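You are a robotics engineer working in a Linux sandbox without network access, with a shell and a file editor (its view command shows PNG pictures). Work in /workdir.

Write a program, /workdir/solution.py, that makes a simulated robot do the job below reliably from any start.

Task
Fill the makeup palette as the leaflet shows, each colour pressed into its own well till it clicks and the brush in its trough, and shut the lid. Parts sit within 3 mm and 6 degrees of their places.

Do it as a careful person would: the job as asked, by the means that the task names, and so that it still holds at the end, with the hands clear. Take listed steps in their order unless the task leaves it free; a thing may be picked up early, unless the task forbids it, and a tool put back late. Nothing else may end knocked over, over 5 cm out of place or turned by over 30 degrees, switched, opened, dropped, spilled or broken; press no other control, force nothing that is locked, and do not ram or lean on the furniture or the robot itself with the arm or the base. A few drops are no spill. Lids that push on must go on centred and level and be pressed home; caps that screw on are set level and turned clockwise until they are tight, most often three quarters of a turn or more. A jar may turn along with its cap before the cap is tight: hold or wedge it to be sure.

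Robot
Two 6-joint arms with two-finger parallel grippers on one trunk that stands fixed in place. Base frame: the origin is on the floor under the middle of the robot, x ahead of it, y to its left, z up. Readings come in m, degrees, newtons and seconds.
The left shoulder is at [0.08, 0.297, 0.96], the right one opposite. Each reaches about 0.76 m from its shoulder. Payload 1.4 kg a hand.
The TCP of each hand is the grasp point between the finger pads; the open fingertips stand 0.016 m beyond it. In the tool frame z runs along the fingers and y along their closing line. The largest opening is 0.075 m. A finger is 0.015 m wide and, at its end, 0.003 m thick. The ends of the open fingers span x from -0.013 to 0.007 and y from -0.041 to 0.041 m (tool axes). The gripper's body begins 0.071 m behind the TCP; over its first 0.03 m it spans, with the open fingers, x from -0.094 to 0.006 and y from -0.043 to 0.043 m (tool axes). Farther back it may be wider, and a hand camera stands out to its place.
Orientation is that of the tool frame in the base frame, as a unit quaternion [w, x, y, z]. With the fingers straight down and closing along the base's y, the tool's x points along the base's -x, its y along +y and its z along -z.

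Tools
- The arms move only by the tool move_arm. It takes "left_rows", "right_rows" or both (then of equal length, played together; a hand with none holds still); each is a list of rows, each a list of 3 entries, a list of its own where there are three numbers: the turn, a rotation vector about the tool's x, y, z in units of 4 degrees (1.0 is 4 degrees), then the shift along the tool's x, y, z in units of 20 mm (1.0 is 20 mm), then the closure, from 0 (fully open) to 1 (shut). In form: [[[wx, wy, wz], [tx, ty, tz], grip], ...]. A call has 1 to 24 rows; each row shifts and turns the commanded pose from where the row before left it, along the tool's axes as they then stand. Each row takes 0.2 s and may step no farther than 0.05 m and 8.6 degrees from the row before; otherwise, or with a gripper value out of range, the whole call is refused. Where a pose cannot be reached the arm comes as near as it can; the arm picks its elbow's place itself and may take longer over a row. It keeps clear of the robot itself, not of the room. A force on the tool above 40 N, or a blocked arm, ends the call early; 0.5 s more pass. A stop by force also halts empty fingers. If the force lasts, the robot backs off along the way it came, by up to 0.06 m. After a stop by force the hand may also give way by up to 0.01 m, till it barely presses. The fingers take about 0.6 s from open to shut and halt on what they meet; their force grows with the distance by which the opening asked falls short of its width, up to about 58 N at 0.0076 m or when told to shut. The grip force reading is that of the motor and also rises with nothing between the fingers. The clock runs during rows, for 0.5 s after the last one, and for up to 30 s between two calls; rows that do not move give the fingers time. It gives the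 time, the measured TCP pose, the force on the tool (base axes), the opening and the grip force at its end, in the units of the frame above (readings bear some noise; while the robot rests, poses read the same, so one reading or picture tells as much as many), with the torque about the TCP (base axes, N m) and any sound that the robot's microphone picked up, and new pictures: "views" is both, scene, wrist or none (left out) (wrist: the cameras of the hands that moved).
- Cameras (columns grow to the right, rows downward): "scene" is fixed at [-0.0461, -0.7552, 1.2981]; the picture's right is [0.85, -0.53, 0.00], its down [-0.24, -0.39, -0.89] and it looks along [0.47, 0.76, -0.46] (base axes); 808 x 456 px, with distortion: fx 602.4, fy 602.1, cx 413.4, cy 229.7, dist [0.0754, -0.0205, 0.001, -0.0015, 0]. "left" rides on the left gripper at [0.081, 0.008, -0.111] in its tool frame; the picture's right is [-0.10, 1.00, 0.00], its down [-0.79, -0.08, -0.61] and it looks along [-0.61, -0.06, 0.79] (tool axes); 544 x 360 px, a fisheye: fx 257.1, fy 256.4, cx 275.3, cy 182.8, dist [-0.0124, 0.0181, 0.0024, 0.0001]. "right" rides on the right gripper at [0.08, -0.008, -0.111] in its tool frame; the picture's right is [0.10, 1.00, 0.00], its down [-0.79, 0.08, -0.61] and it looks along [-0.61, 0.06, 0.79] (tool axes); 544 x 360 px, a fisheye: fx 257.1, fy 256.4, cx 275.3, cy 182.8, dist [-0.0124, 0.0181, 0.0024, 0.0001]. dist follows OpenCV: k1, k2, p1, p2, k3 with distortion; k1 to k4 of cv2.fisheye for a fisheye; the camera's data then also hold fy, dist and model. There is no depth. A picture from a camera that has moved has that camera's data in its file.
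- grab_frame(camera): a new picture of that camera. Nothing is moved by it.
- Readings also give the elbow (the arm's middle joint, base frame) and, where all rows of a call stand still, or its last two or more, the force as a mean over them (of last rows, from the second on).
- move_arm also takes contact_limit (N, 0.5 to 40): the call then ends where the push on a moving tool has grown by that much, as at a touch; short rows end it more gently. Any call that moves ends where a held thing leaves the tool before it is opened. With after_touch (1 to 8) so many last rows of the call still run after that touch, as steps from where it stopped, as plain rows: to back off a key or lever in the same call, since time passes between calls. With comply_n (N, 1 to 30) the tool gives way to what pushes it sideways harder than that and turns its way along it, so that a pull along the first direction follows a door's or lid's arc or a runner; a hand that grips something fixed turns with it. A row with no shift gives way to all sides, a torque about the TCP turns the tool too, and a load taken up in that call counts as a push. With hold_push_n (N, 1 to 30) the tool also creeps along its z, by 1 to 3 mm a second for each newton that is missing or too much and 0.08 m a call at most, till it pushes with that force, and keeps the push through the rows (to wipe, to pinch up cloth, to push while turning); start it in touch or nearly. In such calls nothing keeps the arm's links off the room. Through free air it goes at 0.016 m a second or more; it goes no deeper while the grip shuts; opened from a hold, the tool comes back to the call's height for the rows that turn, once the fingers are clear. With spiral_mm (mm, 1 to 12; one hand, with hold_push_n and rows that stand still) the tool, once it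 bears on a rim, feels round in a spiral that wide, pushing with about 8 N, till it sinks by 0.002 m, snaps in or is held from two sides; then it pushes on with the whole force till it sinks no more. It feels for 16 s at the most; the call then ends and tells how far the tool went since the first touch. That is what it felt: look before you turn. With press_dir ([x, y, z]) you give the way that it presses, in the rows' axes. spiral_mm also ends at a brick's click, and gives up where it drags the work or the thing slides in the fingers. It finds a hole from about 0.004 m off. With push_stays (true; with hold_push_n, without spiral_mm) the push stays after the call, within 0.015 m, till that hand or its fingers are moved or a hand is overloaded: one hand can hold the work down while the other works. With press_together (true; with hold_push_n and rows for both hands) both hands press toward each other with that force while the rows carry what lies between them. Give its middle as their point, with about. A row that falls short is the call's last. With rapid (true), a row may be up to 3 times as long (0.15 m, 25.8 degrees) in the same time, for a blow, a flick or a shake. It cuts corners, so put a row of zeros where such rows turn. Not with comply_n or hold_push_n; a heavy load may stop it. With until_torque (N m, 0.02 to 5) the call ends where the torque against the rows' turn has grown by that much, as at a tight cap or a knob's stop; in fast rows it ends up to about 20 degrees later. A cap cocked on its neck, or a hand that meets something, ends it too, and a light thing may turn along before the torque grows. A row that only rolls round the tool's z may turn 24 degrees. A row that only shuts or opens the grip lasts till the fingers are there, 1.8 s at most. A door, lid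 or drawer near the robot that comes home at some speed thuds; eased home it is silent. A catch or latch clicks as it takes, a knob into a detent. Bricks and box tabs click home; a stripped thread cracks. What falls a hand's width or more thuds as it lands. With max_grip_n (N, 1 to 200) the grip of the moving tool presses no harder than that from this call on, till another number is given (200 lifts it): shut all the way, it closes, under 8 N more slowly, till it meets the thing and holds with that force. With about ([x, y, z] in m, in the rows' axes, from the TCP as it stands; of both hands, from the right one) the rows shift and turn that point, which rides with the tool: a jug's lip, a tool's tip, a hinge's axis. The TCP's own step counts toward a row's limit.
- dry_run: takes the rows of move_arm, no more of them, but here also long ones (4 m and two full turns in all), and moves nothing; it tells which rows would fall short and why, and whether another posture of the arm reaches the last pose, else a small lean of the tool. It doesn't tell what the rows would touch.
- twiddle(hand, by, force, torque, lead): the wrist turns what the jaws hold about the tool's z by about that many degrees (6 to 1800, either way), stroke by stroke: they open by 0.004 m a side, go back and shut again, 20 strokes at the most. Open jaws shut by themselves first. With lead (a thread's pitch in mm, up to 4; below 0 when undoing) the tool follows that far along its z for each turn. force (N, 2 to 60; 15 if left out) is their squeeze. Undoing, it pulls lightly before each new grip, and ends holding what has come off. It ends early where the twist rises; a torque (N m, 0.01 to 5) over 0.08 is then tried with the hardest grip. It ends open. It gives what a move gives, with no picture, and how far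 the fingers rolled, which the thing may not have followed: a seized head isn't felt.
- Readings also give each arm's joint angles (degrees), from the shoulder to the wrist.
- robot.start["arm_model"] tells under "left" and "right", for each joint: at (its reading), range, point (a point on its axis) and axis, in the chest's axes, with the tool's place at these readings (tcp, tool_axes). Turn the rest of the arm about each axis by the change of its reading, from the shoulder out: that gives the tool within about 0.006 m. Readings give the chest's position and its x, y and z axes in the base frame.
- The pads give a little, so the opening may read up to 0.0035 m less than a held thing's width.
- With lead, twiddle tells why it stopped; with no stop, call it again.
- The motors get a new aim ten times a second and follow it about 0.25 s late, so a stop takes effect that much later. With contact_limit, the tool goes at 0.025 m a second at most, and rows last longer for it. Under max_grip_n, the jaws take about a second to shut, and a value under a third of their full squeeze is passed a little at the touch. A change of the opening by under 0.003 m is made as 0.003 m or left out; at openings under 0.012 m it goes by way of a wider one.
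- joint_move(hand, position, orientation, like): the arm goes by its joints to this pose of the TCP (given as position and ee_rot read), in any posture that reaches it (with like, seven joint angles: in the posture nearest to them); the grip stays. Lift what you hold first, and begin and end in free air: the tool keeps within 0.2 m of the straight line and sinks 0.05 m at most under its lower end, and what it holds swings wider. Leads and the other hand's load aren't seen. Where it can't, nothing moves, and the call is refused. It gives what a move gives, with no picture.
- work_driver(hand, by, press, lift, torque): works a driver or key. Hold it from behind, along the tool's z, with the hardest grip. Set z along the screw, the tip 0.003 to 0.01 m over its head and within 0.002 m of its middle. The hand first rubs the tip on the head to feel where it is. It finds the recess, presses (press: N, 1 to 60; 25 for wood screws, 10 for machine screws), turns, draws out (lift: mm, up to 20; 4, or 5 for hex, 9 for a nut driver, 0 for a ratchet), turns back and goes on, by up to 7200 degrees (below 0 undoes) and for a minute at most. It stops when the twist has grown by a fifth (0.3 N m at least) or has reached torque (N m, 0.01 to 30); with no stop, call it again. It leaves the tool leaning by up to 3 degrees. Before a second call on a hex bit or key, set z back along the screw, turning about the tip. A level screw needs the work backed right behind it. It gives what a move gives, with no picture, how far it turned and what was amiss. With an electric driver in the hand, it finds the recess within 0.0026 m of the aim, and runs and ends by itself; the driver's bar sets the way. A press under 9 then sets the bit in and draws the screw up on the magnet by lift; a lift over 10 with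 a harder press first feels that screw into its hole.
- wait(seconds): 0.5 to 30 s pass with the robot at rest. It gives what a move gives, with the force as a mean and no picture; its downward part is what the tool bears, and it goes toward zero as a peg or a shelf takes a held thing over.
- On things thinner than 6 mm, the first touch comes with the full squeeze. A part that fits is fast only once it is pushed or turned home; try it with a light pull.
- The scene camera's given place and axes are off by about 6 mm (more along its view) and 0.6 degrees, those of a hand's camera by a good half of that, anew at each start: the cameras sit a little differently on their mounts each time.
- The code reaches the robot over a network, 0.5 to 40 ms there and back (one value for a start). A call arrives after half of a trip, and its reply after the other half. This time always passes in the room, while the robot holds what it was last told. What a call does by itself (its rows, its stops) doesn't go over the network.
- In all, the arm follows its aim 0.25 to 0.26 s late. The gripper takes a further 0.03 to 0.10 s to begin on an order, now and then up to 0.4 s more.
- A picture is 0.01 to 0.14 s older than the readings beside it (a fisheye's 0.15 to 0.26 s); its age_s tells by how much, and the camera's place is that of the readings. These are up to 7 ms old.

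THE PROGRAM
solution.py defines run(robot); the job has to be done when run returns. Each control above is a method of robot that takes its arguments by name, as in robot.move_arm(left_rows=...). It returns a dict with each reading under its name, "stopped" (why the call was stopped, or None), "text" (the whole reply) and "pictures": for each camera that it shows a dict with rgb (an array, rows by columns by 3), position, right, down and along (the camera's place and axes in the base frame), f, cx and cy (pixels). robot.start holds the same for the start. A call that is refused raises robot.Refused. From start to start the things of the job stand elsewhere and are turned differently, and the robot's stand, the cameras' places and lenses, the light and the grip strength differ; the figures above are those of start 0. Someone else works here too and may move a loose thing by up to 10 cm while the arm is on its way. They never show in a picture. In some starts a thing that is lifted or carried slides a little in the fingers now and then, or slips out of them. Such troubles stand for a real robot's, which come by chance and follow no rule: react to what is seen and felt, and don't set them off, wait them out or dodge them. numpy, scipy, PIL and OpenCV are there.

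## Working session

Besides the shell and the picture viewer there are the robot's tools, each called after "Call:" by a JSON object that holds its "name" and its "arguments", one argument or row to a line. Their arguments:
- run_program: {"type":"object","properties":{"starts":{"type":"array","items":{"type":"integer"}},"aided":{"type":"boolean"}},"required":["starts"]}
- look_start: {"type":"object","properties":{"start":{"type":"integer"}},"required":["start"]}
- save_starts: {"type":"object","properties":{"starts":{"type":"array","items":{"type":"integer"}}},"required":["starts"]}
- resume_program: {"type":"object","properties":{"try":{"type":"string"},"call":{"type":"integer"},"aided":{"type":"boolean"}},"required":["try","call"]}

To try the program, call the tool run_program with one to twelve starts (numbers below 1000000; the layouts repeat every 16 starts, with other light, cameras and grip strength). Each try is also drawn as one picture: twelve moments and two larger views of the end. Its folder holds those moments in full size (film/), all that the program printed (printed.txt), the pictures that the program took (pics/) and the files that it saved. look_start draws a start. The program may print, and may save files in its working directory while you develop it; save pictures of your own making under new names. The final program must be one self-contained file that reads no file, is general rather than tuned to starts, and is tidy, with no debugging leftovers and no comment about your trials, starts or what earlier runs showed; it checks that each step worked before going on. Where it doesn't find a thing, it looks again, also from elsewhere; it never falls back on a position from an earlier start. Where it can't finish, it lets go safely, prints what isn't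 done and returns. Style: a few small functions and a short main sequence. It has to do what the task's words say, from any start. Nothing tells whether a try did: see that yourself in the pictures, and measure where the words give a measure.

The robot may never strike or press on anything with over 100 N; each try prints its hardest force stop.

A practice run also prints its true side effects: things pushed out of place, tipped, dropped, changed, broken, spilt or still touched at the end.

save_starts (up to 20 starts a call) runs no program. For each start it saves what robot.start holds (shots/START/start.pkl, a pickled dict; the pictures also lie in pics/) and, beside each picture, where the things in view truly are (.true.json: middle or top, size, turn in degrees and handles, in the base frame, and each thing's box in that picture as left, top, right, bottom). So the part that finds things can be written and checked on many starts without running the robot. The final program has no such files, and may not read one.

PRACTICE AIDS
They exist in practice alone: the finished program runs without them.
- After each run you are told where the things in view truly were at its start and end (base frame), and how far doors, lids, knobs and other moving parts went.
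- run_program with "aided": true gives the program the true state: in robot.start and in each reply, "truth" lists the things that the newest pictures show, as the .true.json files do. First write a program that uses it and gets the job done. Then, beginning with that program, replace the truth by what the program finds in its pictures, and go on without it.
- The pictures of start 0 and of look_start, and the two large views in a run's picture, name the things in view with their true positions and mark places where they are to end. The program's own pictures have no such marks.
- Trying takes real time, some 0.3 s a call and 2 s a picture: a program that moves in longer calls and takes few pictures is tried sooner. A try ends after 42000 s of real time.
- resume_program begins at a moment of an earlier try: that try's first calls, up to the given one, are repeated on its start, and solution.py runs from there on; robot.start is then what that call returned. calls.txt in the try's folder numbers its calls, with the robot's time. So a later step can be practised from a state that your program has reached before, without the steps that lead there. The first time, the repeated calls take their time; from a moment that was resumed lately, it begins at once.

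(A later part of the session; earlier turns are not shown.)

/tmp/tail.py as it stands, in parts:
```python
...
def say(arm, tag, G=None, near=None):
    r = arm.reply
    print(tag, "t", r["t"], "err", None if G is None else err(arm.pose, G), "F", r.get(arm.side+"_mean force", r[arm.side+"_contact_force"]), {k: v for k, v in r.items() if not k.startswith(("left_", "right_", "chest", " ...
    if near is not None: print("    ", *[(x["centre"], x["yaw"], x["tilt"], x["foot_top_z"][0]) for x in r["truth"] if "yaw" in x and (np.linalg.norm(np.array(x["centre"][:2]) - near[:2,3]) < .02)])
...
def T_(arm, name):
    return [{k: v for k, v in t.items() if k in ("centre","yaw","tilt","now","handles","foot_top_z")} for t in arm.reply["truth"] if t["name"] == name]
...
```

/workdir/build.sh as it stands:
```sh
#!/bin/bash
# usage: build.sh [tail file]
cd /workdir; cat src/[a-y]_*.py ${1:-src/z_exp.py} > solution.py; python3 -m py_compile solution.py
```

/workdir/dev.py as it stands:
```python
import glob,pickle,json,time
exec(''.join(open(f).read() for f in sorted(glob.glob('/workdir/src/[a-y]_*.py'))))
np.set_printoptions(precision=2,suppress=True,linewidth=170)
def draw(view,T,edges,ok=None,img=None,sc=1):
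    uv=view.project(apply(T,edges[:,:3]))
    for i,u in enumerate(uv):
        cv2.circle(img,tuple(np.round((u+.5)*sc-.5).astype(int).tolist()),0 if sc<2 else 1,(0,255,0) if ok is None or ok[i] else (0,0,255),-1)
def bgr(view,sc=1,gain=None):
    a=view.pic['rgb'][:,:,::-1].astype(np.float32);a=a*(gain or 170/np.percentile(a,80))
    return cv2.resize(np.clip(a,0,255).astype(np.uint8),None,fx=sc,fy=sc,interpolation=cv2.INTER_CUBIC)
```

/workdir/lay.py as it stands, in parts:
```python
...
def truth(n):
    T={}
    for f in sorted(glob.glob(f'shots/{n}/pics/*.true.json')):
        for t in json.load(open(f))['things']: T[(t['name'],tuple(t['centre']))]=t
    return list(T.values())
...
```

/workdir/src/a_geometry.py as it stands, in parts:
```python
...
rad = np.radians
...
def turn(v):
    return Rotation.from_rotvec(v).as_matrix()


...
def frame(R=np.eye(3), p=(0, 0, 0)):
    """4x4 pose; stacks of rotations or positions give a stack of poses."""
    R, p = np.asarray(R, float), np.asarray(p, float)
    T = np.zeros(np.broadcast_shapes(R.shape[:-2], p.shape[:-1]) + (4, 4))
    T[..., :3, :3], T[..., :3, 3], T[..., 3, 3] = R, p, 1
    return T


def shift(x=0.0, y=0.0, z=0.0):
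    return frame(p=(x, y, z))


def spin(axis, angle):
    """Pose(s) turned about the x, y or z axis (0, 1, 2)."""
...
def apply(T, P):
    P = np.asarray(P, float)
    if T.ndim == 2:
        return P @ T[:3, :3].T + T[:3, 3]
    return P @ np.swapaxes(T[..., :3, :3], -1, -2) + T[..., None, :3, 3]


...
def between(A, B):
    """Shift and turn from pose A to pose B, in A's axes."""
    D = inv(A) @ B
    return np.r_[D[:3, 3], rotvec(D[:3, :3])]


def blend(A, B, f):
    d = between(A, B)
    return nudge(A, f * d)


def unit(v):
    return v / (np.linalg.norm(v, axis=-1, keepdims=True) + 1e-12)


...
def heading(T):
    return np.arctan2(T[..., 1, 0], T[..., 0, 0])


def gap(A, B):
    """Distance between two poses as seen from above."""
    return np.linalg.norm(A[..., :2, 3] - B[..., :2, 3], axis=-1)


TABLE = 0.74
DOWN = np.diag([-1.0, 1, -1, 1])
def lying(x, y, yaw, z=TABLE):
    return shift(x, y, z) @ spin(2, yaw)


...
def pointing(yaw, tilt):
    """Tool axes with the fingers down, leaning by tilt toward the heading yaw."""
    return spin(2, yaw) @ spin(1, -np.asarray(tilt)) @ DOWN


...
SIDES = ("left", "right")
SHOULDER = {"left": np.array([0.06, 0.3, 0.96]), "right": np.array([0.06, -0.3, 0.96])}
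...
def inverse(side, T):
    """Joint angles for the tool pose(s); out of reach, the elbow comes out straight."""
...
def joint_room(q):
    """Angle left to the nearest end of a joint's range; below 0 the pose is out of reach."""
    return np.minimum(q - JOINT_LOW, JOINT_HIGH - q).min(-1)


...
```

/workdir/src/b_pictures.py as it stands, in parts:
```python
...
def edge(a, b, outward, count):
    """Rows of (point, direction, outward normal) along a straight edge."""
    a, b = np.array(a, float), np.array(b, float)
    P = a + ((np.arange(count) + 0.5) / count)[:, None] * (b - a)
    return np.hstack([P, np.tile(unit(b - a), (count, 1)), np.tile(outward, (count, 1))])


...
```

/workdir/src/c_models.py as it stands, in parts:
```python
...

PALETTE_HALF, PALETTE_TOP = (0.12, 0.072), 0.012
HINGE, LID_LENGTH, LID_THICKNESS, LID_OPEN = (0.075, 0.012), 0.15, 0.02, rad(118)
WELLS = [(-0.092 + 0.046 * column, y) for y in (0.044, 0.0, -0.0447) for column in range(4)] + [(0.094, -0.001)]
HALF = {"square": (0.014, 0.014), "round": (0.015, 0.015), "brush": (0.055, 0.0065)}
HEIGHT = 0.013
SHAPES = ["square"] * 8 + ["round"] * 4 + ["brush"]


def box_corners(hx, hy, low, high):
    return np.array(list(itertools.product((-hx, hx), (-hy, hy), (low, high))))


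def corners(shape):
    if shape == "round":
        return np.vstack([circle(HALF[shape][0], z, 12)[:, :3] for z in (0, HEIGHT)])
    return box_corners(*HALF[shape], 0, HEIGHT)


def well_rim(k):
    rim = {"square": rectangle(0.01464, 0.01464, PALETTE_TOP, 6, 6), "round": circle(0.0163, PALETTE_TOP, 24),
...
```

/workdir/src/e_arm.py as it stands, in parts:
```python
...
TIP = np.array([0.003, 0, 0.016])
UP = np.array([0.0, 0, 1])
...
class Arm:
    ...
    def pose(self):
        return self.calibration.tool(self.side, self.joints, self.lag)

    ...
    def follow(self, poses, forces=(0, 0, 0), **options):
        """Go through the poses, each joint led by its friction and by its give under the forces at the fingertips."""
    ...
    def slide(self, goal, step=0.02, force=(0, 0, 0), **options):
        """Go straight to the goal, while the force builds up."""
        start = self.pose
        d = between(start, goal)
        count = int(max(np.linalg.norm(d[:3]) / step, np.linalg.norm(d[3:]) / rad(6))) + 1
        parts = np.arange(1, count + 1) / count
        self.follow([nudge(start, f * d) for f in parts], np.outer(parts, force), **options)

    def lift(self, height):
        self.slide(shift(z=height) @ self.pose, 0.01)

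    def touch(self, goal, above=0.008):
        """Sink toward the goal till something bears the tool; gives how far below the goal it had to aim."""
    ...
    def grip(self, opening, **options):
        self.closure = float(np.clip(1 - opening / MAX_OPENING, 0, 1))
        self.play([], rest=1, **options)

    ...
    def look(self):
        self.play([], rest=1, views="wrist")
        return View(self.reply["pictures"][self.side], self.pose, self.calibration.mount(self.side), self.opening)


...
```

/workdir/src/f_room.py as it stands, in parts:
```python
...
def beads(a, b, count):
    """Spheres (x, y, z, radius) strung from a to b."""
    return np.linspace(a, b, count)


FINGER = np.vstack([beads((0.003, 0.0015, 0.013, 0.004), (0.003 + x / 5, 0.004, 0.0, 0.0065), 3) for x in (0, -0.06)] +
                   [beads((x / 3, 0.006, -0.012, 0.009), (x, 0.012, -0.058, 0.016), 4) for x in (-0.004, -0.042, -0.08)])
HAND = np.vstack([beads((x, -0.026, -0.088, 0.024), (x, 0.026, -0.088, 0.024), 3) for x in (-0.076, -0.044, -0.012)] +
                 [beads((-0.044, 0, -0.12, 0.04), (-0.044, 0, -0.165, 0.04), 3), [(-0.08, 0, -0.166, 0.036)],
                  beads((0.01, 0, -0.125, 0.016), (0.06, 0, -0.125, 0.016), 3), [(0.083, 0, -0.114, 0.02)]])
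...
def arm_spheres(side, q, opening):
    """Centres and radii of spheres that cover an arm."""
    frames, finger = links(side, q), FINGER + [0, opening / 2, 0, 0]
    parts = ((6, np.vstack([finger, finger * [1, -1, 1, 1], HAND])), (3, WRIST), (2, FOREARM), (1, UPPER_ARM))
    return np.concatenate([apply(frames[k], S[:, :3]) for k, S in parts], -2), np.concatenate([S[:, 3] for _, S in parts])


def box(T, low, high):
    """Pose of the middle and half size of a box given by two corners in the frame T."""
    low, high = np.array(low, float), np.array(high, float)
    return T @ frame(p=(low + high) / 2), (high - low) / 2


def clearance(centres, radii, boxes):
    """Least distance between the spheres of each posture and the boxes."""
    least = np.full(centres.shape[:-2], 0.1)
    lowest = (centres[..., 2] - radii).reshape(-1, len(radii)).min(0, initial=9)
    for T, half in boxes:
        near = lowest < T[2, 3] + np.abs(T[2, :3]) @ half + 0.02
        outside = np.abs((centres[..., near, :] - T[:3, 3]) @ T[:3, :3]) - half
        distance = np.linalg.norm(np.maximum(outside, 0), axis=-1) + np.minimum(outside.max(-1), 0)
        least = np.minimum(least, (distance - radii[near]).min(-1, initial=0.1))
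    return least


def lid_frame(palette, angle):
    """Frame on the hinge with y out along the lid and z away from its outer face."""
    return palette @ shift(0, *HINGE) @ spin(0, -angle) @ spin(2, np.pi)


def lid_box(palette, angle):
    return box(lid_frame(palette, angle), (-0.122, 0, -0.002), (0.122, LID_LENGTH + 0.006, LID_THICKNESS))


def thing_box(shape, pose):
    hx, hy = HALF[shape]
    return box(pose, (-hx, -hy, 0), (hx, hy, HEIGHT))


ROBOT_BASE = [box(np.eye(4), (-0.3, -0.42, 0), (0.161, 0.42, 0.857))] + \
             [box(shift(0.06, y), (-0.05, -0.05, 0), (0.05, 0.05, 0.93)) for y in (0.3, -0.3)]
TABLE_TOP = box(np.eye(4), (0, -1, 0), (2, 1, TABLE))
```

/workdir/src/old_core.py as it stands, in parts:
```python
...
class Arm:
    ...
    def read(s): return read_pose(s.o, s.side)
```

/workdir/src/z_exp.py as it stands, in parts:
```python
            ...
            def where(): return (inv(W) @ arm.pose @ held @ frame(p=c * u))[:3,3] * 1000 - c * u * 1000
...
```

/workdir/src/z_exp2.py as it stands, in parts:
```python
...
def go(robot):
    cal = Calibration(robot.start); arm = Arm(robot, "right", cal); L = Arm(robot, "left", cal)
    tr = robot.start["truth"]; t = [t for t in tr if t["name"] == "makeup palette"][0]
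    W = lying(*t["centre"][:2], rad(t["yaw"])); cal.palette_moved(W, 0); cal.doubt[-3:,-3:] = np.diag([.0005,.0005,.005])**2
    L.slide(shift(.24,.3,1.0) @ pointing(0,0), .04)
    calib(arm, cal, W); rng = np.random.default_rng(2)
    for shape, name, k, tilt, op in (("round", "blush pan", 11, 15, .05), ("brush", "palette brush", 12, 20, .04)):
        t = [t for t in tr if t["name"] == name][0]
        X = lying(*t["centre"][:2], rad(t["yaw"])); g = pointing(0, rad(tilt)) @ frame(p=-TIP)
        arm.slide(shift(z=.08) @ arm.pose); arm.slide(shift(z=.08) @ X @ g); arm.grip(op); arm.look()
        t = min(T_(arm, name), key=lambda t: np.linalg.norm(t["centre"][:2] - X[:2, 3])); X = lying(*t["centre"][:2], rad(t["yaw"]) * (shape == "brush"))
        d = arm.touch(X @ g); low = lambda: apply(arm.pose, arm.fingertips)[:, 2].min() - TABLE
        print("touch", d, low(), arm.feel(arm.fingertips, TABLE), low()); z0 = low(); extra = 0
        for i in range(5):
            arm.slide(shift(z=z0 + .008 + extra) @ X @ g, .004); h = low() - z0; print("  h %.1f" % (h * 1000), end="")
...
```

```bash
cd /workdir && python3 - <<'EOF'
s=open('src/f_room.py').read()
a=s.index("def box(");
s=s[:a]+'''def box(T, low, high):
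    """Pose of the middle and half size of a box given by two corners in the frame T."""
    low, high = np.array(low, float), np.array(high, float)
    return T @ frame(p=(low + high) / 2), (high - low) / 2


def clearance(centres, radii, boxes):
    """Least distance between the spheres of each posture and the boxes, up to 0.05 m."""
    least = np.full(len(centres), 0.05)
    low, high = centres.min(0, initial=9) - radii[:, None], centres.max(0, initial=-9) + radii[:, None]
    for T, half in boxes:
        reach = np.abs(T[:3, :3]) @ half + 0.05
        near = ((low < T[:3, 3] + reach) & (high > T[:3, 3] - reach)).all(1)
        if near.any():
            outside = np.maximum(np.abs((centres[:, near] - T[:3, 3]) @ T[:3, :3]) - half, 0)
            least = np.minimum(least, (np.sqrt(np.einsum("...i,...i", outside, outside)) - radii[near]).min(1))
    return least


def lid_frame(palette, angle):
    """Frame on the hinge with y out along the lid and z away from its outer face."""
    return palette @ shift(0, *HINGE) @ spin(0, -angle) @ spin(2, np.pi)


def lid_box(palette, angle):
    return box(lid_frame(palette, angle), (-0.122, 0, -0.002), (0.122, LID_LENGTH + 0.006, LID_THICKNESS))


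def palette_box(palette):
    return box(palette, (*np.negative(PALETTE_HALF), 0), (*PALETTE_HALF, WELL_FLOOR + HEIGHT))


def thing_box(thing):
    hx, hy = HALF[thing.shape]
    return box(thing.pose, (-hx, -hy, 0), (hx, hy, HEIGHT))


def thing_spheres(shape):
    return beads((-0.048, 0, 0.0065, 0.009), (0.048, 0, 0.0065, 0.009), 7) if shape == "brush" else \\
        np.array([[x, y, 0.0065, 0.009] for x in (-0.008, 0.008) for y in (-0.008, 0.008)])


ROBOT_BASE = [box(np.eye(4), (-0.3, -0.42, 0), (0.161, 0.42, 0.857))] + \\
             [box(shift(0.06, y), (-0.05, -0.05, 0), (0.05, 0.05, 0.93)) for y in (0.3, -0.3)]
TABLE_TOP = box(np.eye(4), (0, -1, 0), (2, 1, TABLE))
PARKED = {side: shift(0.24, SHOULDER[side][1], 1.0) @ DOWN for side in SIDES}


class Thing:
    def __init__(self, shape, pose, colour):
        self.shape, self.pose, self.colour = shape, pose, colour
        self.seated = False


class Scene:
    """What stands where. things[k] is the one that belongs in well k."""

    def __init__(self, calibration):
        self.calibration, self.things, self.leaflet, self.lid = calibration, [], None, LID_OPEN
        self.ground = np.array([[0.3, -0.3], [0.3, 0.26], [0.5, 0]], np.float32)

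    @property
    def palette(self):
        return self.calibration.palette()

    def loose(self, but=None):
        return [thing for thing in self.things if not thing.seated and thing is not but]

    def map_ground(self):
        """Only the area among the things is taken to be table."""
        points = [apply(thing.pose, corners(thing.shape)) for thing in self.things]
        points += [apply(self.palette, box_corners(*PALETTE_HALF, 0, 0)), apply(self.leaflet, LEAFLET_FOOT)]
        self.ground = cv2.convexHull(np.vstack(points)[:, :2].astype(np.float32))[:, 0]

    def inland(self, points):
        return min(cv2.pointPolygonTest(self.ground, (float(x), float(y)), True) for x, y, _ in points)

    def furniture(self, side):
        """The robot, the leaflet, and whatever may stand beside the table."""
        other = PARKED[SIDES[side == "left"]][1, 3]
        right, left = min(self.ground[:, 1].min() - 0.15, -0.5), max(self.ground[:, 1].max() + 0.09, 0.38)
        boxes = [box(shift(y=other), (0, -0.07, 0.97), (0.34, 0.07, 1.4)),
                 box(shift(y=left), (0, 0, 0), (1, 1, 2)), box(shift(y=right), (0, -1, 0), (1, 0, 2))]
        return boxes + ROBOT_BASE + ([] if self.leaflet is None else [leaflet_box(self.leaflet)])

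    def obstacles(self, side, palette, but=None):
        return self.furniture(side) + [lid_box(palette, self.lid), palette_box(palette)] + \\
            [thing_box(thing) for thing in self.loose(but)]


def leaflet_box(leaflet):
    return box(leaflet, (-LEAFLET_HALF[0] - 0.005, -LEAFLET_HALF[1], -0.03), (*np.add(LEAFLET_HALF, 0.005), 0.005))


'''
open('src/f_room.py','w').write(s)
s=open('src/c_models.py').read()
s=s.replace("PALETTE_HALF, PALETTE_TOP = (0.12, 0.072), 0.012","PALETTE_HALF, PALETTE_TOP, WELL_FLOOR = (0.12, 0.072), 0.012, 0.006")
s=s.replace('''SHAPES = ["square"] * 8 + ["round"] * 4 + ["brush"]
''','''SHAPES = ["square"] * 8 + ["round"] * 4 + ["brush"]
LEAFLET_HALF, LEAFLET_SLOPE = (0.21, 0.16), rad(55)
LEAFLET_FOOT = np.array([[x, -LEAFLET_HALF[1], 0] for x in (-LEAFLET_HALF[0], LEAFLET_HALF[0])])


def standing(x, y, yaw):
    """Frame in the middle of a leaflet's face, from the place of its lower edge."""
    return lying(x, y, yaw) @ spin(0, LEAFLET_SLOPE) @ shift(y=LEAFLET_HALF[1])


def well_frame(palette, k):
    """Frame in the middle of a well's rim, with x toward the hinge."""
    return palette @ shift(*WELLS[k], PALETTE_TOP) @ spin(2, np.pi / 2)
''')
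open('src/c_models.py','w').write(s)
EOF
cat > src/g_plan.py <<'EOF'
# ---------------------------------------------------------------- choosing grips
# A cost is near 0 for an easy pose, near 1 for an awkward one and infinite for one that can't be had.

TILTS = rad([-25, -20, -15, -5, 5, 12, 19, 26, 33, 39, 44, 48])
TURNS = {shape: spin(2, np.arange(n) * 2 * np.pi / n) for shape, n in (("square", 4), ("round", 16), ("brush", 2))}
SPAN = {"square": 0.048, "round": 0.048, "brush": 0.034}
WAYS = [(1, 1), (1, -1), (-1, 1), (-1, -1)]
GRIP_HEIGHT, HOVER = 0.007, 0.05
PAD = np.array([0.0015, 0, 0.012])


def hold(tilt):
    """Tool pose for gripping a thing, in the thing's frame."""
    T = pointing(0, tilt) @ frame(p=-PAD)
    return shift(z=GRIP_HEIGHT - apply(T, [(x, 0, TIP[2]) for x in (-0.001, 0.007)])[:, 2].min()) @ T


HOLDS = np.array([hold(tilt) for tilt in TILTS])
TILT_COST = ((np.degrees(TILTS) - 14) / 40) ** 2


def backed(T, distance=HOVER):
    """The pose drawn up and back along the fingers."""
    return frame(p=distance * unit(2 * UP - T[..., :3, 2])) @ T


def tipped(shape, way, back=1.0, lean=1.0):
    """A thing over its well, drawn back from one corner and leaning so that this corner dips in first."""
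    corner, slope = np.r_[np.multiply(way, CORNER[shape]), 0], lean * rad(np.multiply(way, SLOPE[shape]))
    return frame(turn([-slope[1], slope[0], 0]), corner - back * BACK[shape] * np.r_[way, 0]) @ frame(p=-corner)


CORNER = {"square": (0.014, 0.014), "round": (0.0106, 0.0106), "brush": (0.055, 0.0065)}
SLOPE = {"square": (14, 14), "round": (14, 14), "brush": (3.5, 24)}
BACK = {"square": 0.006, "round": 0.006, "brush": 0.005}


def strain(scene, side, poses, opening, boxes, touched=()):
    """Cost of tool poses. The fingers may meet the table and the boxes in touched; the rest of the arm may not."""
    q = scene.calibration.joints(side, poses)
    room, cost = joint_room(q), np.full(q.shape[:-1], np.inf)
    able = room > rad(3)
    centres, radii = arm_spheres(side, inverse(side, poses[able]), opening)
    finger = np.arange(len(radii)) < 2 * len(FINGER)
    free = np.minimum(clearance(centres[:, finger], radii[finger], boxes) + 0.003,
                      clearance(centres[:, ~finger], radii[~finger], [TABLE_TOP, *boxes, *touched]))
    near = centres[:, :2 * len(FINGER) + len(HAND), 0].min(1) < 0.25
    free[near] = np.minimum(free[near], clearance(*arm_spheres(side, q[able][near], opening), ROBOT_BASE) - 0.005)
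    awkward = np.maximum(1 - room[able] / rad(22), 0) ** 2 * 1.5 + np.maximum(1 - free / 0.025, 0) ** 2
    cost[able] = np.where(free > 0.006, awkward, np.inf)
    return cost


def worst(scene, side, stages, *surroundings):
    """Cost of moves, each given by a few poses that it passes; stages holds one stack of poses for each."""
    stages = np.broadcast_arrays(*stages)
    cost = np.zeros(stages[0].shape[:-2])
    for poses in stages:
        left = np.isfinite(cost)
        if left.any():
            cost[left] = np.maximum(cost[left], strain(scene, side, poses[left], *surroundings))
    return cost


def grip_costs(scene, thing, pose, palette):
    """Cost of taking or leaving a thing at a pose, by side, turn and tilt."""
    G = pose @ TURNS[thing.shape][:, None] @ HOLDS
    return TILT_COST + [worst(scene, side, [G, backed(G)], SPAN[thing.shape], scene.obstacles(side, palette, thing))
                        for side in SIDES]


def well_costs(scene, side, k, palette, holds=HOLDS):
    """Cost of setting a thing into well k, by turn, hold and leading corner."""
    shape, around = SHAPES[k], (0.04, scene.furniture(side) + [lid_box(palette, scene.lid)], [palette_box(palette)])
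    W = well_frame(palette, k) @ TURNS[shape][:, None]
    level = worst(scene, side, [shift(z=-0.005) @ W @ holds, backed(W @ holds, HOVER - 0.012)], *around)
    cost, able = np.full(level.shape + (len(WAYS),), np.inf), np.isfinite(level)
    for i, way in enumerate(WAYS):
        push = W[..., :3, :3] @ unit(np.r_[way, 0.0])
        leaning = (shift(z=-0.003) @ W @ tipped(shape, way) @ holds)[able]
        outward = push @ unit(W[0, 0, :3, 3] - SHOULDER[side]) + np.zeros_like(level)
        cost[able, i] = np.maximum(level[able], strain(scene, side, leaning, *around)) + 0.3 * outward[able].clip(0)
        if shape == "brush":
            cost[(push @ palette[:3, 1] > 0)[:, 0], :, i] = np.inf
    return cost


def setting_costs(scene, k, palette):
    return TILT_COST + [well_costs(scene, side, k, palette).min(-1) for side in SIDES]


def match(shape, taking, leaving):
    """Cost, side, turn at the start, turn at the end and tilt of the best carry. Only a pan may be left turned."""
    cost = taking[:, :, None] + leaving[:, None]
    if shape == "brush":
        cost[:, [0, 1], [1, 0]] = np.inf
    side, *rest = np.unravel_index(cost.argmin(), cost.shape)
    return cost.min(), SIDES[side], *rest


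# ---------------------------------------------------------------- putting things by

def free_spots(scene, thing, palettes):
    """Poses on the table that leave the fingers room beside the other things and the palette at any of its poses."""
    boxes = [thing_box(other) for other in scene.loose(thing)] + [leaflet_box(scene.leaflet), *ROBOT_BASE]
    boxes += [box(P, (-0.12, -0.072, 0), (0.12, 0.13, 0.02)) for P in palettes]
    yaws = {"square": (-30, 0, 30), "round": (0,), "brush": range(0, 360, 30)}[thing.shape]
    spots = np.array([lying(x, y, rad(yaw)) for x in np.arange(0.24, 0.66, 0.025)
                      for y in np.arange(-0.45, 0.45, 0.025) for yaw in yaws])
    S = thing_spheres(thing.shape)
    spots = spots[clearance(apply(spots, S[:, :3]), S[:, 3], boxes) > 0.03]
    return [T for T in spots if scene.inland(apply(T, S[:, :3])) > 0.005]


def plan_relay(scene, k, palettes, rng):
    """Cost, spot and carry for putting thing k by, so that it can go into its well at the palette's last pose."""
    thing, best = scene.things[k], (np.inf, None, None)
    taking, setting = grip_costs(scene, thing, thing.pose, palettes[0]), setting_costs(scene, k, palettes[-1])
    spots = free_spots(scene, thing, palettes) if np.isfinite(taking.min()) else []
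    for i in rng.permutation(len(spots))[:120]:
        there = grip_costs(scene, thing, spots[i], palettes[0])
        carry = match(thing.shape, taking, there)
        cost = carry[0] + 0.5 * gap(spots[i], thing.pose)
        if cost < best[0]:
            there = there if len(palettes) == 1 else grip_costs(scene, thing, spots[i], palettes[-1])
            cost += min(match(thing.shape, there, setting)[0], HOPELESS + min(there.min(), 2))
            best = min(best, (cost, spots[i], carry), key=lambda plan: plan[0])
    return best


HOPELESS = 6


# ---------------------------------------------------------------- shutting the lid

LID_ARC = rad([118, 95, 70, 40, 8])


def on_lid(palette, angle, point, axes):
    return frame(p=apply(lid_frame(palette, angle), point)) @ axes @ frame(p=-TIP)


def plan_closing(scene, palette):
    """Cost, side, first pose, point on the lid and tool axes for drawing the lid down with shut fingers."""
    best, arc = (np.inf,), [scene.lid] + [angle for angle in LID_ARC if angle < scene.lid]
    for side in SIDES:
        toward = np.arctan2(*(palette[:2, 3] - SHOULDER[side][:2])[::-1])
        x, r, behind, yaw, tilt = np.array(list(itertools.product(
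            (-0.097, 0, 0.097), (0.09, 0.125), (0.036, 0.055), rad([-75, -45, -15, 15, 45, 75]), rad([0, 15, 28, 40])))).T
        axes, point = pointing(toward + yaw, tilt), np.c_[x, r, 0 * r + 0.013]
        first = on_lid(palette, scene.lid, np.c_[x, r, behind], axes)
        cost = worst(scene, side, [first], 0, scene.furniture(side) + [lid_box(palette, scene.lid)])
        for angle in arc:
            left, lids = np.isfinite(cost), [lid_box(palette, max(angle - ahead, 0)) for ahead in (0, 0.3)]
            poses = on_lid(palette, angle, point[left], axes[left])
            cost[left] = np.maximum(cost[left], strain(scene, side, poses, 0, scene.furniture(side), lids))
        cost += 0.3 * (r < 0.1) + 0.3 * tilt
        i = cost.argmin()
        best = min(best, (cost[i], side, first[i], point[i], axes[i]), key=lambda plan: plan[0])
    return best


# ---------------------------------------------------------------- moving the palette

def handles(scene):
    """Frames, on the palette, of the ribs that can be pinched: between empty wells, and beside the trough."""
    empty = [np.array(WELLS[k]) for k in range(12) if not scene.things[k].seated]
    pairs = [(a, b) for a, b in itertools.permutations(empty, 2) if np.linalg.norm(a - b) < 0.05]
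    pairs += [pair for y in (-0.03, 0.02) for pair in itertools.permutations(np.array([[0.093, y], [0.139, y]]))]
    return np.array([lying(*(a + b) / 2, np.arctan2(*(b - a)[::-1]) + np.pi / 2, WELL_FLOOR - GRIP_HEIGHT)
                     for a, b in pairs])


def sweep(start, goal):
    return [blend(start, goal, f) for f in np.linspace(0, 1, 7)]


def in_the_way(scene, palettes):
    """Wells of the loose things that the palette would come near."""
    def room(thing, poses):
        S = thing_spheres(thing.shape)
        return clearance(apply(thing.pose, S[:, :3])[None], S[:, 3], [palette_box(P) for P in poses])[0]
    return [k for k, thing in enumerate(scene.things)
            if not thing.seated and room(thing, palettes[1:]) < min(0.02, room(thing, palettes[:1]) - 0.003)]


def outlook(scene, palette, cleared, limit):
    """Cost of all the steps left with the palette at this pose, the next one counting most; given up at limit."""
    todo = [k for k, thing in enumerate(scene.things) if not thing.seated]
    total = 0
    for k in todo:
        thing, weight = scene.things[k], 3 if k == todo[0] else 0.5
        if total < limit and k not in cleared:
            total += weight * min(grip_costs(scene, thing, thing.pose, palette).min(), HOPELESS)
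        if total < limit and (k == todo[0] or k in (3, 4, 8, 11, 12)):
            total += weight * min(setting_costs(scene, k, palette).min(), HOPELESS)
    if total < limit:
        total += (3 if len(todo) == 1 else 0.5) * min(plan_closing(scene, palette)[0], HOPELESS)
    return total


def plan_drag(scene, rng):
    """Palette poses, side and hold of the drag that helps most, with the things to clear first; None if none helps."""
    start, ribs = scene.palette, handles(scene)[:, None] @ HOLDS[3:]
    rib_cost = TILT_COST[3:] + 4 * np.linalg.norm(ribs[..., :2, 3], axis=-1)

    def around(side, palette):
        return 0.043, scene.furniture(side) + [lid_box(palette, scene.lid)], [palette_box(palette)]
    first = [worst(scene, side, [start @ ribs, backed(start @ ribs)], *around(side, start)) for side in SIDES]
    taking = [np.inf if thing.seated else grip_costs(scene, thing, thing.pose, start).min() for thing in scene.things]
    best, plan, centre = outlook(scene, start, (), np.inf) - 1, None, start
    for n in range(DRAG_TRIES):
        scale = 1 if n < 0.7 * DRAG_TRIES else 0.25
        dx, dy, yaw = rng.normal(0, scale, 3) * [0.08, 0.11, 0.7] * rng.uniform(0.4, 1)
        goal = shift(dx, dy) @ (start if scale == 1 else centre) @ spin(2, yaw)
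        palettes = sweep(start, goal)
        if not stands_clear(scene, palettes):
            continue
        cleared = in_the_way(scene, palettes)
        cost = sum(0.7 + 0.5 * taking[k] for k in cleared) + 2 * gap(start, goal) + 0.3 * abs(between(start, goal)[5])
        if cost >= best:
            continue
        pulls = np.array(first)
        for i, side in enumerate(SIDES):
            for P in palettes[::-2][:3]:
                left = np.isfinite(pulls[i])
                pulls[i][left] = np.maximum(pulls[i][left], strain(scene, side, P @ ribs[left], *around(side, P)))
        pulls += rib_cost
        cost += 0.5 * pulls.min()
        cost += outlook(scene, goal, cleared, best - cost)
        if cost < best:
            side, *rib = np.unravel_index(pulls.argmin(), pulls.shape)
            best, plan, centre = cost, (palettes, SIDES[side], ribs[tuple(rib)], cleared), goal
    return plan


DRAG_TRIES = 500


def stands_clear(scene, palettes):
    """Whether the palette ends on the table and, with its lid, comes no nearer to the leaflet than is safe."""
    rim = beads((-0.12, 0, 0, 0.01), (0.12, 0, 0, 0.01), 5)

    def room(P):
        rails = [P @ shift(y=-0.072)] + [lid_frame(P, scene.lid) @ shift(y=r) for r in (0, 0.08, LID_LENGTH)]
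        return clearance(apply(np.array(rails), rim[:, :3]), rim[:, 3], [leaflet_box(scene.leaflet), *ROBOT_BASE]).min()
    return scene.inland(apply(palettes[-1], box_corners(*PALETTE_HALF, 0, 0))) > -0.02 and \
        min(room(P) for P in palettes[1:]) >= min(0.03, room(palettes[0]))


EOF
cat > t1.py <<'EOF'
from lay import *
import sys
class Cal:
    def __init__(s,P): s.P=P
    def palette(s): return s.P
    def joints(s,side,T): return inverse(side,T)
LEAF={3:(.64,.33),5:(.80,.3),6:(.72,.33),7:(.78,.2),8:(.72,.33),12:(.7,.35),14:(.76,.25)}
def world(n,rng):
    sq=[];ro=[];br=[];leaf=None
    for t in truth(n):
        if 'yaw' not in t: continue
        T=lying(*t['centre'][:2],rad(t['yaw']))
        if t['name']=='makeup palette': P=T
        elif 'leaflet' in t['name']: leaf=standing(*apply(T,(0,-.0965,0))[:2],heading(T))
        else: {'eye':sq,'blu':ro,'pal':br}[t['name'][:3]].append(T)
    S=Scene(Cal(P));S.leaflet=leaf if leaf is not None else standing(LEAF[n][0]-.09,LEAF[n][1],rad(-90))
    L=[sq[i] for i in rng.permutation(8)]+[ro[i] for i in rng.permutation(4)]+br
    S.things=[Thing(s,T,None) for s,T in zip(SHAPES,L)];S.map_ground();return S
def pp(P): return '(%.2f,%.2f,%.0f)'%(P[0,3],P[1,3],np.degrees(heading(P)))
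if __name__=='__main__':
  for n in map(int,sys.argv[1:]):
    rng=np.random.default_rng(n);S=world(n,rng);out=[];t0=time.time()
    for k,th in enumerate(S.things):
        for it in range(7):
            tk,st=grip_costs(S,th,th.pose,S.palette),setting_costs(S,k,S.palette);d=match(th.shape,tk,st)
            need=max(st.min(),plan_closing(S,S.palette)[0] if k==12 else 0,tk.min()-.8)
            if need>1.3 and it<4 and (pl:=plan_drag(S,rng)):
                for j in pl[3]:
                    r=plan_relay(S,j,pl[0],rng);out.append('c%d:%.1f'%(j,r[0]))
                    if r[1] is not None: S.things[j].pose=r[1]
                S.calibration.P=pl[0][-1];out.append('DRAG'+pl[1][0]+pp(S.palette));continue
            if d[0]>tk.min()+st.min()+.8:
                r=plan_relay(S,k,[S.palette],rng)
                if r[0]<d[0]: th.pose=r[1];out.append('r');continue
            out.append('%s%d:%.1f'%(d[1][0].upper(),np.degrees(TILTS[d[4]]).round(),d[0]));break
        else: out.append('STUCK')
        th.seated=True
    c=plan_closing(S,S.palette)
    print(n,*out,'lid %.1f'%c[0],'%.0fs'%(time.time()-t0),flush=True)
EOF
export OMP_NUM_THREADS=1 OPENBLAS_NUM_THREADS=1; (timeout 560 python3 t1.py 0 1 2 3 4 5 6 7 > /tmp/a.txt 2>&1 &  timeout 560 python3 t1.py 8 9 10 11 12 13 14 15 > /tmp/b.txt 2>&1; wait); cat /tmp/a.txt /tmp/b.txt
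```

```text
0 L26:0.3 L26:0.2 L26:0.2 L26:0.3 L12:0.0 L12:0.0 L12:0.2 L19:0.1 L12:0.0 R19:0.0 R12:0.0 R19:0.0 DRAGr(0.41,0.07,-48) R19:0.0 lid 0.2 6s
1 L26:0.2 c12:0.0 DRAGr(0.35,-0.12,-108) L-25:inf L26:0.2 R26:0.3 L12:0.0 R26:0.2 L19:0.0 L26:0.2 R12:0.0 R12:0.0 R-5:0.6 R-15:1.3 R12:0.0 lid 0.3 27s
2 L26:0.2 L26:0.2 R26:0.2 L39:0.9 L12:0.0 L19:0.0 L19:0.1 L26:0.3 R19:0.1 L19:0.0 L19:0.0 R12:0.0 DRAGr(0.40,0.06,-50) R12:0.0 lid 0.2 6s
3 r R12:0.5 r R12:0.5 R19:0.5 R19:0.5 R26:0.2 R26:0.2 R12:0.0 R12:0.0 R26:0.2 R19:0.0 R12:0.0 R12:0.0 DRAGr(0.39,0.03,155) R5:0.5 lid 0.2 7s
4 R26:0.2 L26:0.2 L26:0.4 r R26:0.2 L12:0.1 L12:0.0 L5:0.2 R-15:1.3 R12:0.0 R12:0.0 R12:0.0 R12:0.0 DRAGr(0.35,-0.00,-61) R12:0.2 lid 0.2 5s
5 r R39:1.4 r R39:1.4 r R39:1.4 DRAGr(0.56,-0.12,-43) R33:0.6 L26:0.2 L33:0.6 r R26:0.3 r R26:0.2 R19:0.0 R12:0.0 R12:0.0 R19:0.0 DRAGr(0.52,-0.03,-21) r r R39:1.1 lid 0.6 27s
6 L26:0.2 L33:0.5 r R26:0.2 R26:0.2 L19:0.0 L26:0.2 R19:0.1 R26:0.3 R39:1.2 DRAGr(0.47,-0.04,-32) R48:1.9 R12:0.0 R12:0.0 R19:0.0 lid 0.4 15s
7 r R39:1.0 R33:0.8 R33:0.5 r R26:0.2 R33:0.5 R26:0.2 R19:0.1 r R19:0.0 R19:0.1 R19:0.0 R26:0.2 R44:1.4 r c12:0.1 DRAGr(0.52,-0.19,-164) R12:0.0 lid 0.3 15s
8 L33:0.5 L39:0.9 r R26:0.2 R33:0.5 L26:0.2 L26:0.4 R26:0.2 R12:0.0 R19:0.0 R12:0.0 R12:0.0 R12:0.0 DRAGr(0.47,-0.07,-26) R26:0.3 lid 0.5 9s
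9 R-5:1.0 R26:1.0 R26:0.8 R26:0.6 r R19:0.0 R12:0.0 R12:0.0 R12:0.0 R-5:1.0 R5:0.2 R12:0.0 DRAGr(0.40,-0.12,179) R12:0.1 R5:0.1 lid 0.6 4s
10 r R12:0.5 R19:0.5 R12:0.5 L26:0.3 r R12:0.0 r R12:0.0 L26:0.2 R12:0.0 DRAGr(0.31,-0.00,-102) R12:0.0 R12:0.1 R-5:0.7 R12:0.0 R5:0.2 lid 0.3 6s
11 L26:0.2 R26:0.2 R26:0.6 R26:0.2 L12:0.0 L19:0.1 L26:0.3 R12:0.1 R12:0.0 DRAGr(0.34,-0.10,-57) R39:1.2 R12:0.0 R12:0.0 R12:0.0 lid 0.3 10s
12 L26:0.2 L26:0.4 R26:0.2 L33:0.8 L12:0.0 L12:0.0 L19:0.1 c8:0.2 c9:0.3 DRAGr(0.46,-0.15,-150) L33:0.5 R19:0.0 R19:0.0 R39:1.2 R19:0.4 DRAGr(0.46,-0.02,-146) r R5:0.1 lid 0.3 11s
13 c11:0.0 DRAGr(0.44,-0.03,-167) L39:0.9 L26:0.4 L26:0.2 L26:0.2 R26:0.2 L19:0.6 L19:0.0 L12:0.0 R26:0.2 L26:0.2 R12:0.0 L12:0.0 R5:0.1 lid 0.5 12s
14 c10:0.3 DRAGr(0.51,-0.12,-147) R26:0.7 R19:0.5 R26:0.2 R33:0.5 R26:0.2 r R19:0.0 r R12:0.0 R26:0.2 R26:0.2 R33:0.7 R19:0.1 R-20:1.8 R5:0.2 lid 0.6 20s
15 c6:0.1 c12:2.6 DRAGl(0.46,-0.04,-142) L33:0.5 L26:0.4 L26:0.3 L26:0.2 L26:0.2 L19:0.1 L19:0.0 R12:0.0 L12:0.0 L12:0.0 DRAGr(0.41,0.02,-139) R44:1.2 R12:0.0 R12:0.0 lid 0.3 18s
```

```bash
cd /workdir && cat > t2.py <<'EOF'
from t1 import *
S=world(0,np.random.default_rng(0));palette=S.palette
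print(plan_closing(S,palette)[:2])
side='right';toward = np.arctan2(*(palette[:2, 3] - SHOULDER[side][:2])[::-1]);print(np.degrees(toward))
A=np.array(list(itertools.product((-.105,-0.097, 0, ), (.07,0.09, 0.125,.135), (.03,0.036, 0.055), rad([-15, 0,15,30, 45,60, 75]), rad([0, 15, 28, 40,50]))));x, r, behind, yaw, tilt = A.T
axes=pointing(toward + yaw, tilt);first = on_lid(palette, S.lid, np.c_[x, r, behind], axes)
q=inverse(side,first);room=np.degrees(joint_room(q));c,R=arm_spheres(side,q,0);cl=clearance(c,R,[lid_box(palette,S.lid)]);f=2*len(FINGER)
clf=clearance(c[:,:f],R[:f],[lid_box(palette,S.lid)]);clb=clearance(c[:,f:],R[f:],[lid_box(palette,S.lid)])
sc=np.minimum(room/1000,cl)
for i in np.argsort(-sc)[:12]: print(A[i,:3]*100,np.degrees(A[i,3:]),'room %.0f fing %.3f body %.3f'%(room[i],clf[i],clb[i]))
EOF
python3 t2.py
```

```text
(inf,)
37.71833119246493
[-10.5  13.5   5.5] [30. 50.] room -4 fing -0.003 body 0.027
[-10.5  12.5   5.5] [30. 50.] room 5 fing -0.006 body 0.023
[-9.7 12.5  5.5] [30. 50.] room 4 fing -0.008 body 0.017
[-9.7 13.5  5.5] [30. 50.] room -6 fing -0.008 body 0.021
[-10.5  12.5   3. ] [ 0. 40.] room 28 fing -0.009 body 0.034
[-10.5  12.5   3. ] [15. 40.] room 18 fing -0.009 body 0.034
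[-10.5  12.5   3. ] [ 0. 50.] room 48 fing -0.009 body 0.037
[-10.5  12.5   3. ] [-15.  50.] room 51 fing -0.009 body 0.039
[-10.5  12.5   3. ] [15. 50.] room 39 fing -0.009 body 0.036
[-9.7 13.5  3. ] [ 0. 40.] room 23 fing -0.009 body 0.038
[-9.7 13.5  3. ] [15. 50.] room 35 fing -0.009 body 0.035
[ 0.  13.5  3. ] [-15.  50.] room 28 fing -0.009 body 0.034
```

```bash
cd /workdir
python3 - <<'EOF'
s=open('src/z_exp2.py').read()
a=s.index('    for shape, name, k, tilt, op in')
s=s[:a].replace(s[s.index('CORNER ='):s.index('def go')],'')+'''    S = Scene(cal); S.ground = np.array([[.2,-.4],[.2,.3],[.6,.3]], np.float32); P = cal.palette()
    cost, side, first, point, axes = plan_closing(S, P); print(cost, side, point, np.degrees(heading(axes @ DOWN)), np.degrees(np.arccos(-axes[2,2])))
    on = lambda a, p=point: on_lid(P, rad(a), p, axes)
    arm.grip(0); arm.slide(shift(.33, -.22, .98) @ axes); arm.slide(shift(-.04, -.05, .08) @ first); arm.slide(shift(0, -.04, .02) @ first); arm.slide(first); arm.look(); say(arm, "first", first); print(T_(arm, "palette lid"))
    for a0 in range(125, 10, -15):
        arm.follow([on(a) for a in np.arange(a0 - 5, a0 - 16, -5) if a >= 8], rest=1, views="wrist"); say(arm, "lid %d" % (a0 - 15), on(max(a0 - 15, 10))); print(T_(arm, "palette lid"), T_(arm, "makeup palette"))
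    arm.lift(.03); G = on(0, (0, .135, .013)); arm.slide(shift(z=.04) @ G); arm.look(); print(T_(arm, "palette lid")); print(arm.touch(G, .025), apply(arm.pose, arm.fingertips)[:, 2].min()); G = arm.pose; arm.look(); print(T_(arm, "palette lid"))
    for f in (4, 8, 12, 16, 20, 24):
        arm.follow([G] * 2, [-(f - 2) * UP, -f * UP], views="wrist"); say(arm, "press", G); print(T_(arm, "palette lid"), apply(arm.pose, arm.fingertips)[:, 2].min())
    arm.follow([G] * 2, [-8 * UP, 0 * UP]); arm.lift(.1); arm.look(); print(T_(arm, "palette lid"))
'''
open('src/z_exp3.py','w').write(s)
EOF
cat src/z_help.py src/z_exp3.py > /tmp/tail.py; ./build.sh /tmp/tail.py; python3 - <<'EOF'
from t1 import *
S=world(1,np.random.default_rng(0));c=plan_closing(S,S.palette);print(c[:2],c[3],c[2][:3,3],np.degrees(heading(c[4]@DOWN)),np.degrees(np.arccos(-c[4][2,2])))
EOF
```

```text
Traceback (most recent call last):
  File "<stdin>", line 2, in <module>
IndexError: tuple index out of range
```

```bash
cd /workdir && python3 - <<'EOF'
s=open('src/z_exp3.py').read()
s=s.replace("cost, side, first, point, axes = plan_closing(S, P); print(cost, side, point, np.degrees(heading(axes @ DOWN)), np.degrees(np.arccos(-axes[2,2])))","axes = pointing(rad(25), rad(39)); point = (-.09, .135, .013); first = on_lid(P, LID_OPEN, (-.09, .137, .045), axes); print(np.degrees(inverse('right', first)))")
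s=s.replace("arm.slide(shift(-.04, -.05, .08) @ first); arm.slide(shift(0, -.04, .02) @ first);","arm.slide(shift(-.05, -.02, .07) @ first); arm.slide(shift(-.012, -.005, .03) @ first);")
open('src/z_exp3.py','w').write(s)
EOF
cat src/z_help.py src/z_exp3.py > /tmp/tail.py; ./build.sh /tmp/tail.py; python3 - <<'EOF'
from t1 import *
for n in (0,1):
  S=world(n,np.random.default_rng(0));axes = pointing(rad(25), rad(39));first = on_lid(S.palette, LID_OPEN, (-.09, .137, .045), axes)
  for T in (first,shift(-.012, -.005, .03) @ first):print(np.degrees(inverse('right', T)))
EOF
```

```text
[ 20.62  61.66 -46.83 -53.74   2.75   3.4 ]
[ 20.58  56.19 -43.28 -51.82   2.78   3.44]
[ 13.85  35.65  -0.13 -73.98   6.99   8.71]
[ 13.6   30.7    0.58 -69.73   7.15   8.91]
```

Call:
{"name": "run_program", "arguments": {
  "starts": [17],
  "aided": true
}}

```text
start 17: the program crashed; ended at 43 s after 32 calls; force stops 0; side effects: palette lid is still touched; picture: runs/018_start17/film.png
truly, at the start (base frame, m): makeup palette middle [0.382, -0.094, 0.746], turned -82.0 degrees; palette brush middle [0.384, -0.295, 0.746], turned 83.0 degrees; eye shadow pan middle [0.188, 0.051, 0.746], turned -146.0 degrees; eye shadow pan middle [0.29, 0.209, 0.746], turned -13.0 degrees; eye shadow pan middle [0.437, 0.076, 0.746], turned -123.0 degrees; eye shadow pan middle [0.369, 0.214, 0.746], turned 131.0 degrees; eye shadow pan middle [0.421, 0.131, 0.746], turned 168.0 degrees; eye shadow pan middle [0.269, 0.102, 0.746], turned -109.0 degrees; eye shadow pan middle [0.259, 0.011, 0.746], turned 41.0 degrees; eye shadow pan middle [0.37, 0.297, 0.746], turned -142.0 degrees; blush pan middle [0.189, -0.195, 0.746], turned 90.0 degrees; blush pan middle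 [0.219, -0.402, 0.746], turned 53.0 degrees; blush pan middle [0.289, -0.275, 0.746], turned 38.0 degrees; blush pan middle [0.456, -0.366, 0.746], turned -174.0 degrees; palette lid middle [0.5, -0.078, 0.814], turned to 118.0 degrees (shut 0.0, open 118.0); palette leaflet middle [0.584, 0.255, 0.873], turned -90.0 degrees
truly, at the end (base frame, m): makeup palette middle [0.382, -0.094, 0.746], turned -82.0 degrees; palette brush middle [0.384, -0.295, 0.746], turned 83.0 degrees; eye shadow pan middle [0.188, 0.051, 0.746], turned -146.0 degrees; eye shadow pan middle [0.29, 0.209, 0.746], turned -13.0 degrees; eye shadow pan middle [0.437, 0.076, 0.746], turned -123.0 degrees; eye shadow pan middle [0.369, 0.214, 0.746], turned 131.0 degrees; eye shadow pan middle [0.421, 0.131, 0.746], turned 168.0 degrees; eye shadow pan middle [0.269, 0.102, 0.746], turned -109.0 degrees; eye shadow pan middle [0.259, 0.011, 0.746], turned 41.0 degrees; eye shadow pan middle [0.37, 0.297, 0.746], turned -142.0 degrees; blush pan middle [0.189, -0.195, 0.746], turned 90.0 degrees; blush pan middle [0.219, -0.402, 0.746], turned 53.0 degrees; blush pan middle [0.289, -0.275, 0.746], turned 38.0 degrees; blush pan middle [0.456, -0.366, 0.746], turned -174.0 degrees; palette lid middle [0.381, -0.094, 0.762], turned to -0.0 degrees (shut 0.0, open 118.0); door lever middle [0.039, 0.522, 1.021], turned to -0.0 degrees (shut 0.0, open 40.0)
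truly, parts that move: palette lid turns from 0 (shut) to 118 (open) degrees: 118 at the start, -0 to 118 on the way, -0 at the end; door lever turns from 0 (shut) to 40 (open) degrees: -0 at the start, -0 to -0 on the way, -0 at the end
                                                                                                                                                                                                                                                                                                                                                                                                                                                                                                                                                                                                                                                                                                                                                                                                                                                                                                                                                                                                                                                                                                                                                                                                                                                                                                                                                                                                                                                                                                                                                                                                                                                                                                                           
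Traceback (most recent call last):
  File "solution.py", line 959, in run
    try: go(robot)
         ~~^^^^^^^
  File "solution.py", line 977, in go
    arm.follow([G] * 2, [-(f - 2) * UP, -f * UP], views="wrist"); say(arm, "press", G); print(T_(arm, "palette lid"), apply(arm.pose, arm.fingertips)[:, 2].min())
    ~~~~~~~~~~^^^^^^^^^^^^^^^^^^^^^^^^^^^^^^^^^^^^^^^^^^^^^^^^^^
  File "solution.py", line 519, in follow
    self.play(path, **options)
    ~~~~~~~~~^^^^^^^^^^^^^^^^^
  File "solution.py", line 508, in play
    raise Trouble(cut)
<run_path>.Trouble: right hand out of reach, approached as far as the arm can
```

```bash
cd /workdir && grep -v '^ *$' runs/018_start17/printed.txt | cut -c1-230 | tail -n +6 | sed "s/'handles': \[\[[^]]*\]\], //; s/, 'tilt.*//"
```

```text
[ 13.87  35.68  -0.18 -73.97   6.98   8.69]
first t 24.6 err [ 0.4 -1.4  2.2  0.3 -0.1  0. ] F [-3.32, -1.15, 0.89] 
[{'centre': [0.5, -0.078, 0.814], 'now': 118.0}]
lid 110 t 26.0 err [ 5.2  0.3  2.2 -0.1 -1.  -0.3] F [5.9, 0.6, -1.0] 
[{'centre': [0.483, -0.08, 0.823], 'now': 103.6}] [{'centre': [0.382, -0.094, 0.746], 'yaw': -82.0
lid 95 t 27.3 err [ 4.  -0.3  1.2  0.  -0.6 -0.3] F [4.9, 0.4, 0.0] 
[{'centre': [0.467, -0.082, 0.828], 'now': 90.5}] [{'centre': [0.382, -0.094, 0.746], 'yaw': -82.0
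lid 80 t 28.6 err [ 3.5 -1.   1.5 -0.3 -0.7 -0.4] F [1.7, -0.3, -0.3] 
[{'centre': [0.45, -0.085, 0.828], 'now': 77.5}] [{'centre': [0.382, -0.094, 0.746], 'yaw': -82.0
lid 65 t 29.9 err [ 2.1 -2.   1.7  0.3 -0.9 -0.1] F [4.9, 0.1, 0.6] 
[{'centre': [0.432, -0.087, 0.824], 'now': 63.7}] [{'centre': [0.382, -0.094, 0.746], 'yaw': -82.0
lid 50 t 31.2 err [ 2.5  0.1  3.5 -0.  -0.2 -0.4] F [4.1, 0.2, -0.3] 
[{'centre': [0.416, -0.09, 0.817], 'now': 50.5}] [{'centre': [0.382, -0.094, 0.746], 'yaw': -82.0
lid 35 t 32.6 err [ 0.5  1.   2.8  0.1 -0.3  0.1] F [4.1, 1.3, 0.3] 
[{'centre': [0.4, -0.092, 0.803], 'now': 34.9}] [{'centre': [0.382, -0.094, 0.746], 'yaw': -82.0
lid 20 t 33.9 err [-2.2  0.1 -0.2 -0.1  0.3  0.1] F [1.7, -0.5, 2.9] 
[{'centre': [0.388, -0.093, 0.785], 'now': 18.1}] [{'centre': [0.382, -0.094, 0.746], 'yaw': -82.0
lid 5 t 35.0 err [-1.9  2.3 -0.4 -0.2  0.2  0.3] F [2.8, -0.7, 0.8] 
[{'centre': [0.384, -0.094, 0.772], 'now': 8.2}] [{'centre': [0.382, -0.094, 0.746], 'yaw': -82.0
[{'centre': [0.383, -0.094, 0.772], 'now': 7.8}]
0.001 0.7660021789888594
[{'centre': [0.381, -0.094, 0.762], 'now': -0.0}]
Traceback (most recent call last):
  File "solution.py", line 959, in run
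    try: go(robot)
         ~~^^^^^^^
  File "solution.py", line 977, in go
    arm.follow([G] * 2, [-(f - 2) * UP, -f * UP], views="wrist"); say(arm, "press", G); print(T_(arm, "palette lid"), apply(arm.pose, arm.fingertips)[:, 2].min())
    ~~~~~~~~~~^^^^^^^^^^^^^^^^^^^^^^^^^^^^^^^^^^^^^^^^^^^^^^^^^^
  File "solution.py", line 519, in follow
    self.play(path, **options)
    ~~~~~~~~~^^^^^^^^^^^^^^^^^
  File "solution.py", line 508, in play
    raise Trouble(cut)
<run_path>.Trouble: right hand out of reach, approached as far as the arm can
```

```bash
cd /workdir && python3 - <<'EOF'
from dev import *
d=pickle.load(open('runs/018_start17/log.pkl','rb'))
for e in d['log'][-7:]:
    o=e['o'];print(o['t'],o['right_position'],o['right_contact_force'],o.get('heard'),[k for k in o if 'reach' in k])
ims=[]
for e in [e for e in d['log'] if e['o'].get('pictures')][-11::2]:
    a=e['o']['pictures']['right']['rgb'][::-1,::-1,::-1].astype(np.float32)
    ims.append(np.clip(255*(a/np.percentile(a,90))**.7*.85,0,255).astype(np.uint8))
cv2.imwrite('v/a.png',np.vstack([np.hstack(ims[i:i+3]) for i in (0,3)]))
EOF
```

```text
36.3 [0.3317, -0.1882, 0.8336] [-1.5, -0.4, -4.0] None []
37.8 [0.3142, -0.102, 0.8191] [-1.7, -3.2, 0.3] None []
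38.5 [0.3142, -0.1019, 0.8191] [-2.4, -2.3, 0.9] None []
39.7 [0.3155, -0.1029, 0.8033] [0.4, 2.0, 2.7] None []
41.6 [0.3142, -0.1036, 0.7824] [-6.1, -4.4, 15.5] click []
42.3 [0.3142, -0.1036, 0.7824] [-6.2, -3.4, 15.4] None []
43.2 [0.3128, -0.1025, 0.7829] [1.0, -1.1, 7.0] None ['right hand out of reach, approached as far as the arm can']
```

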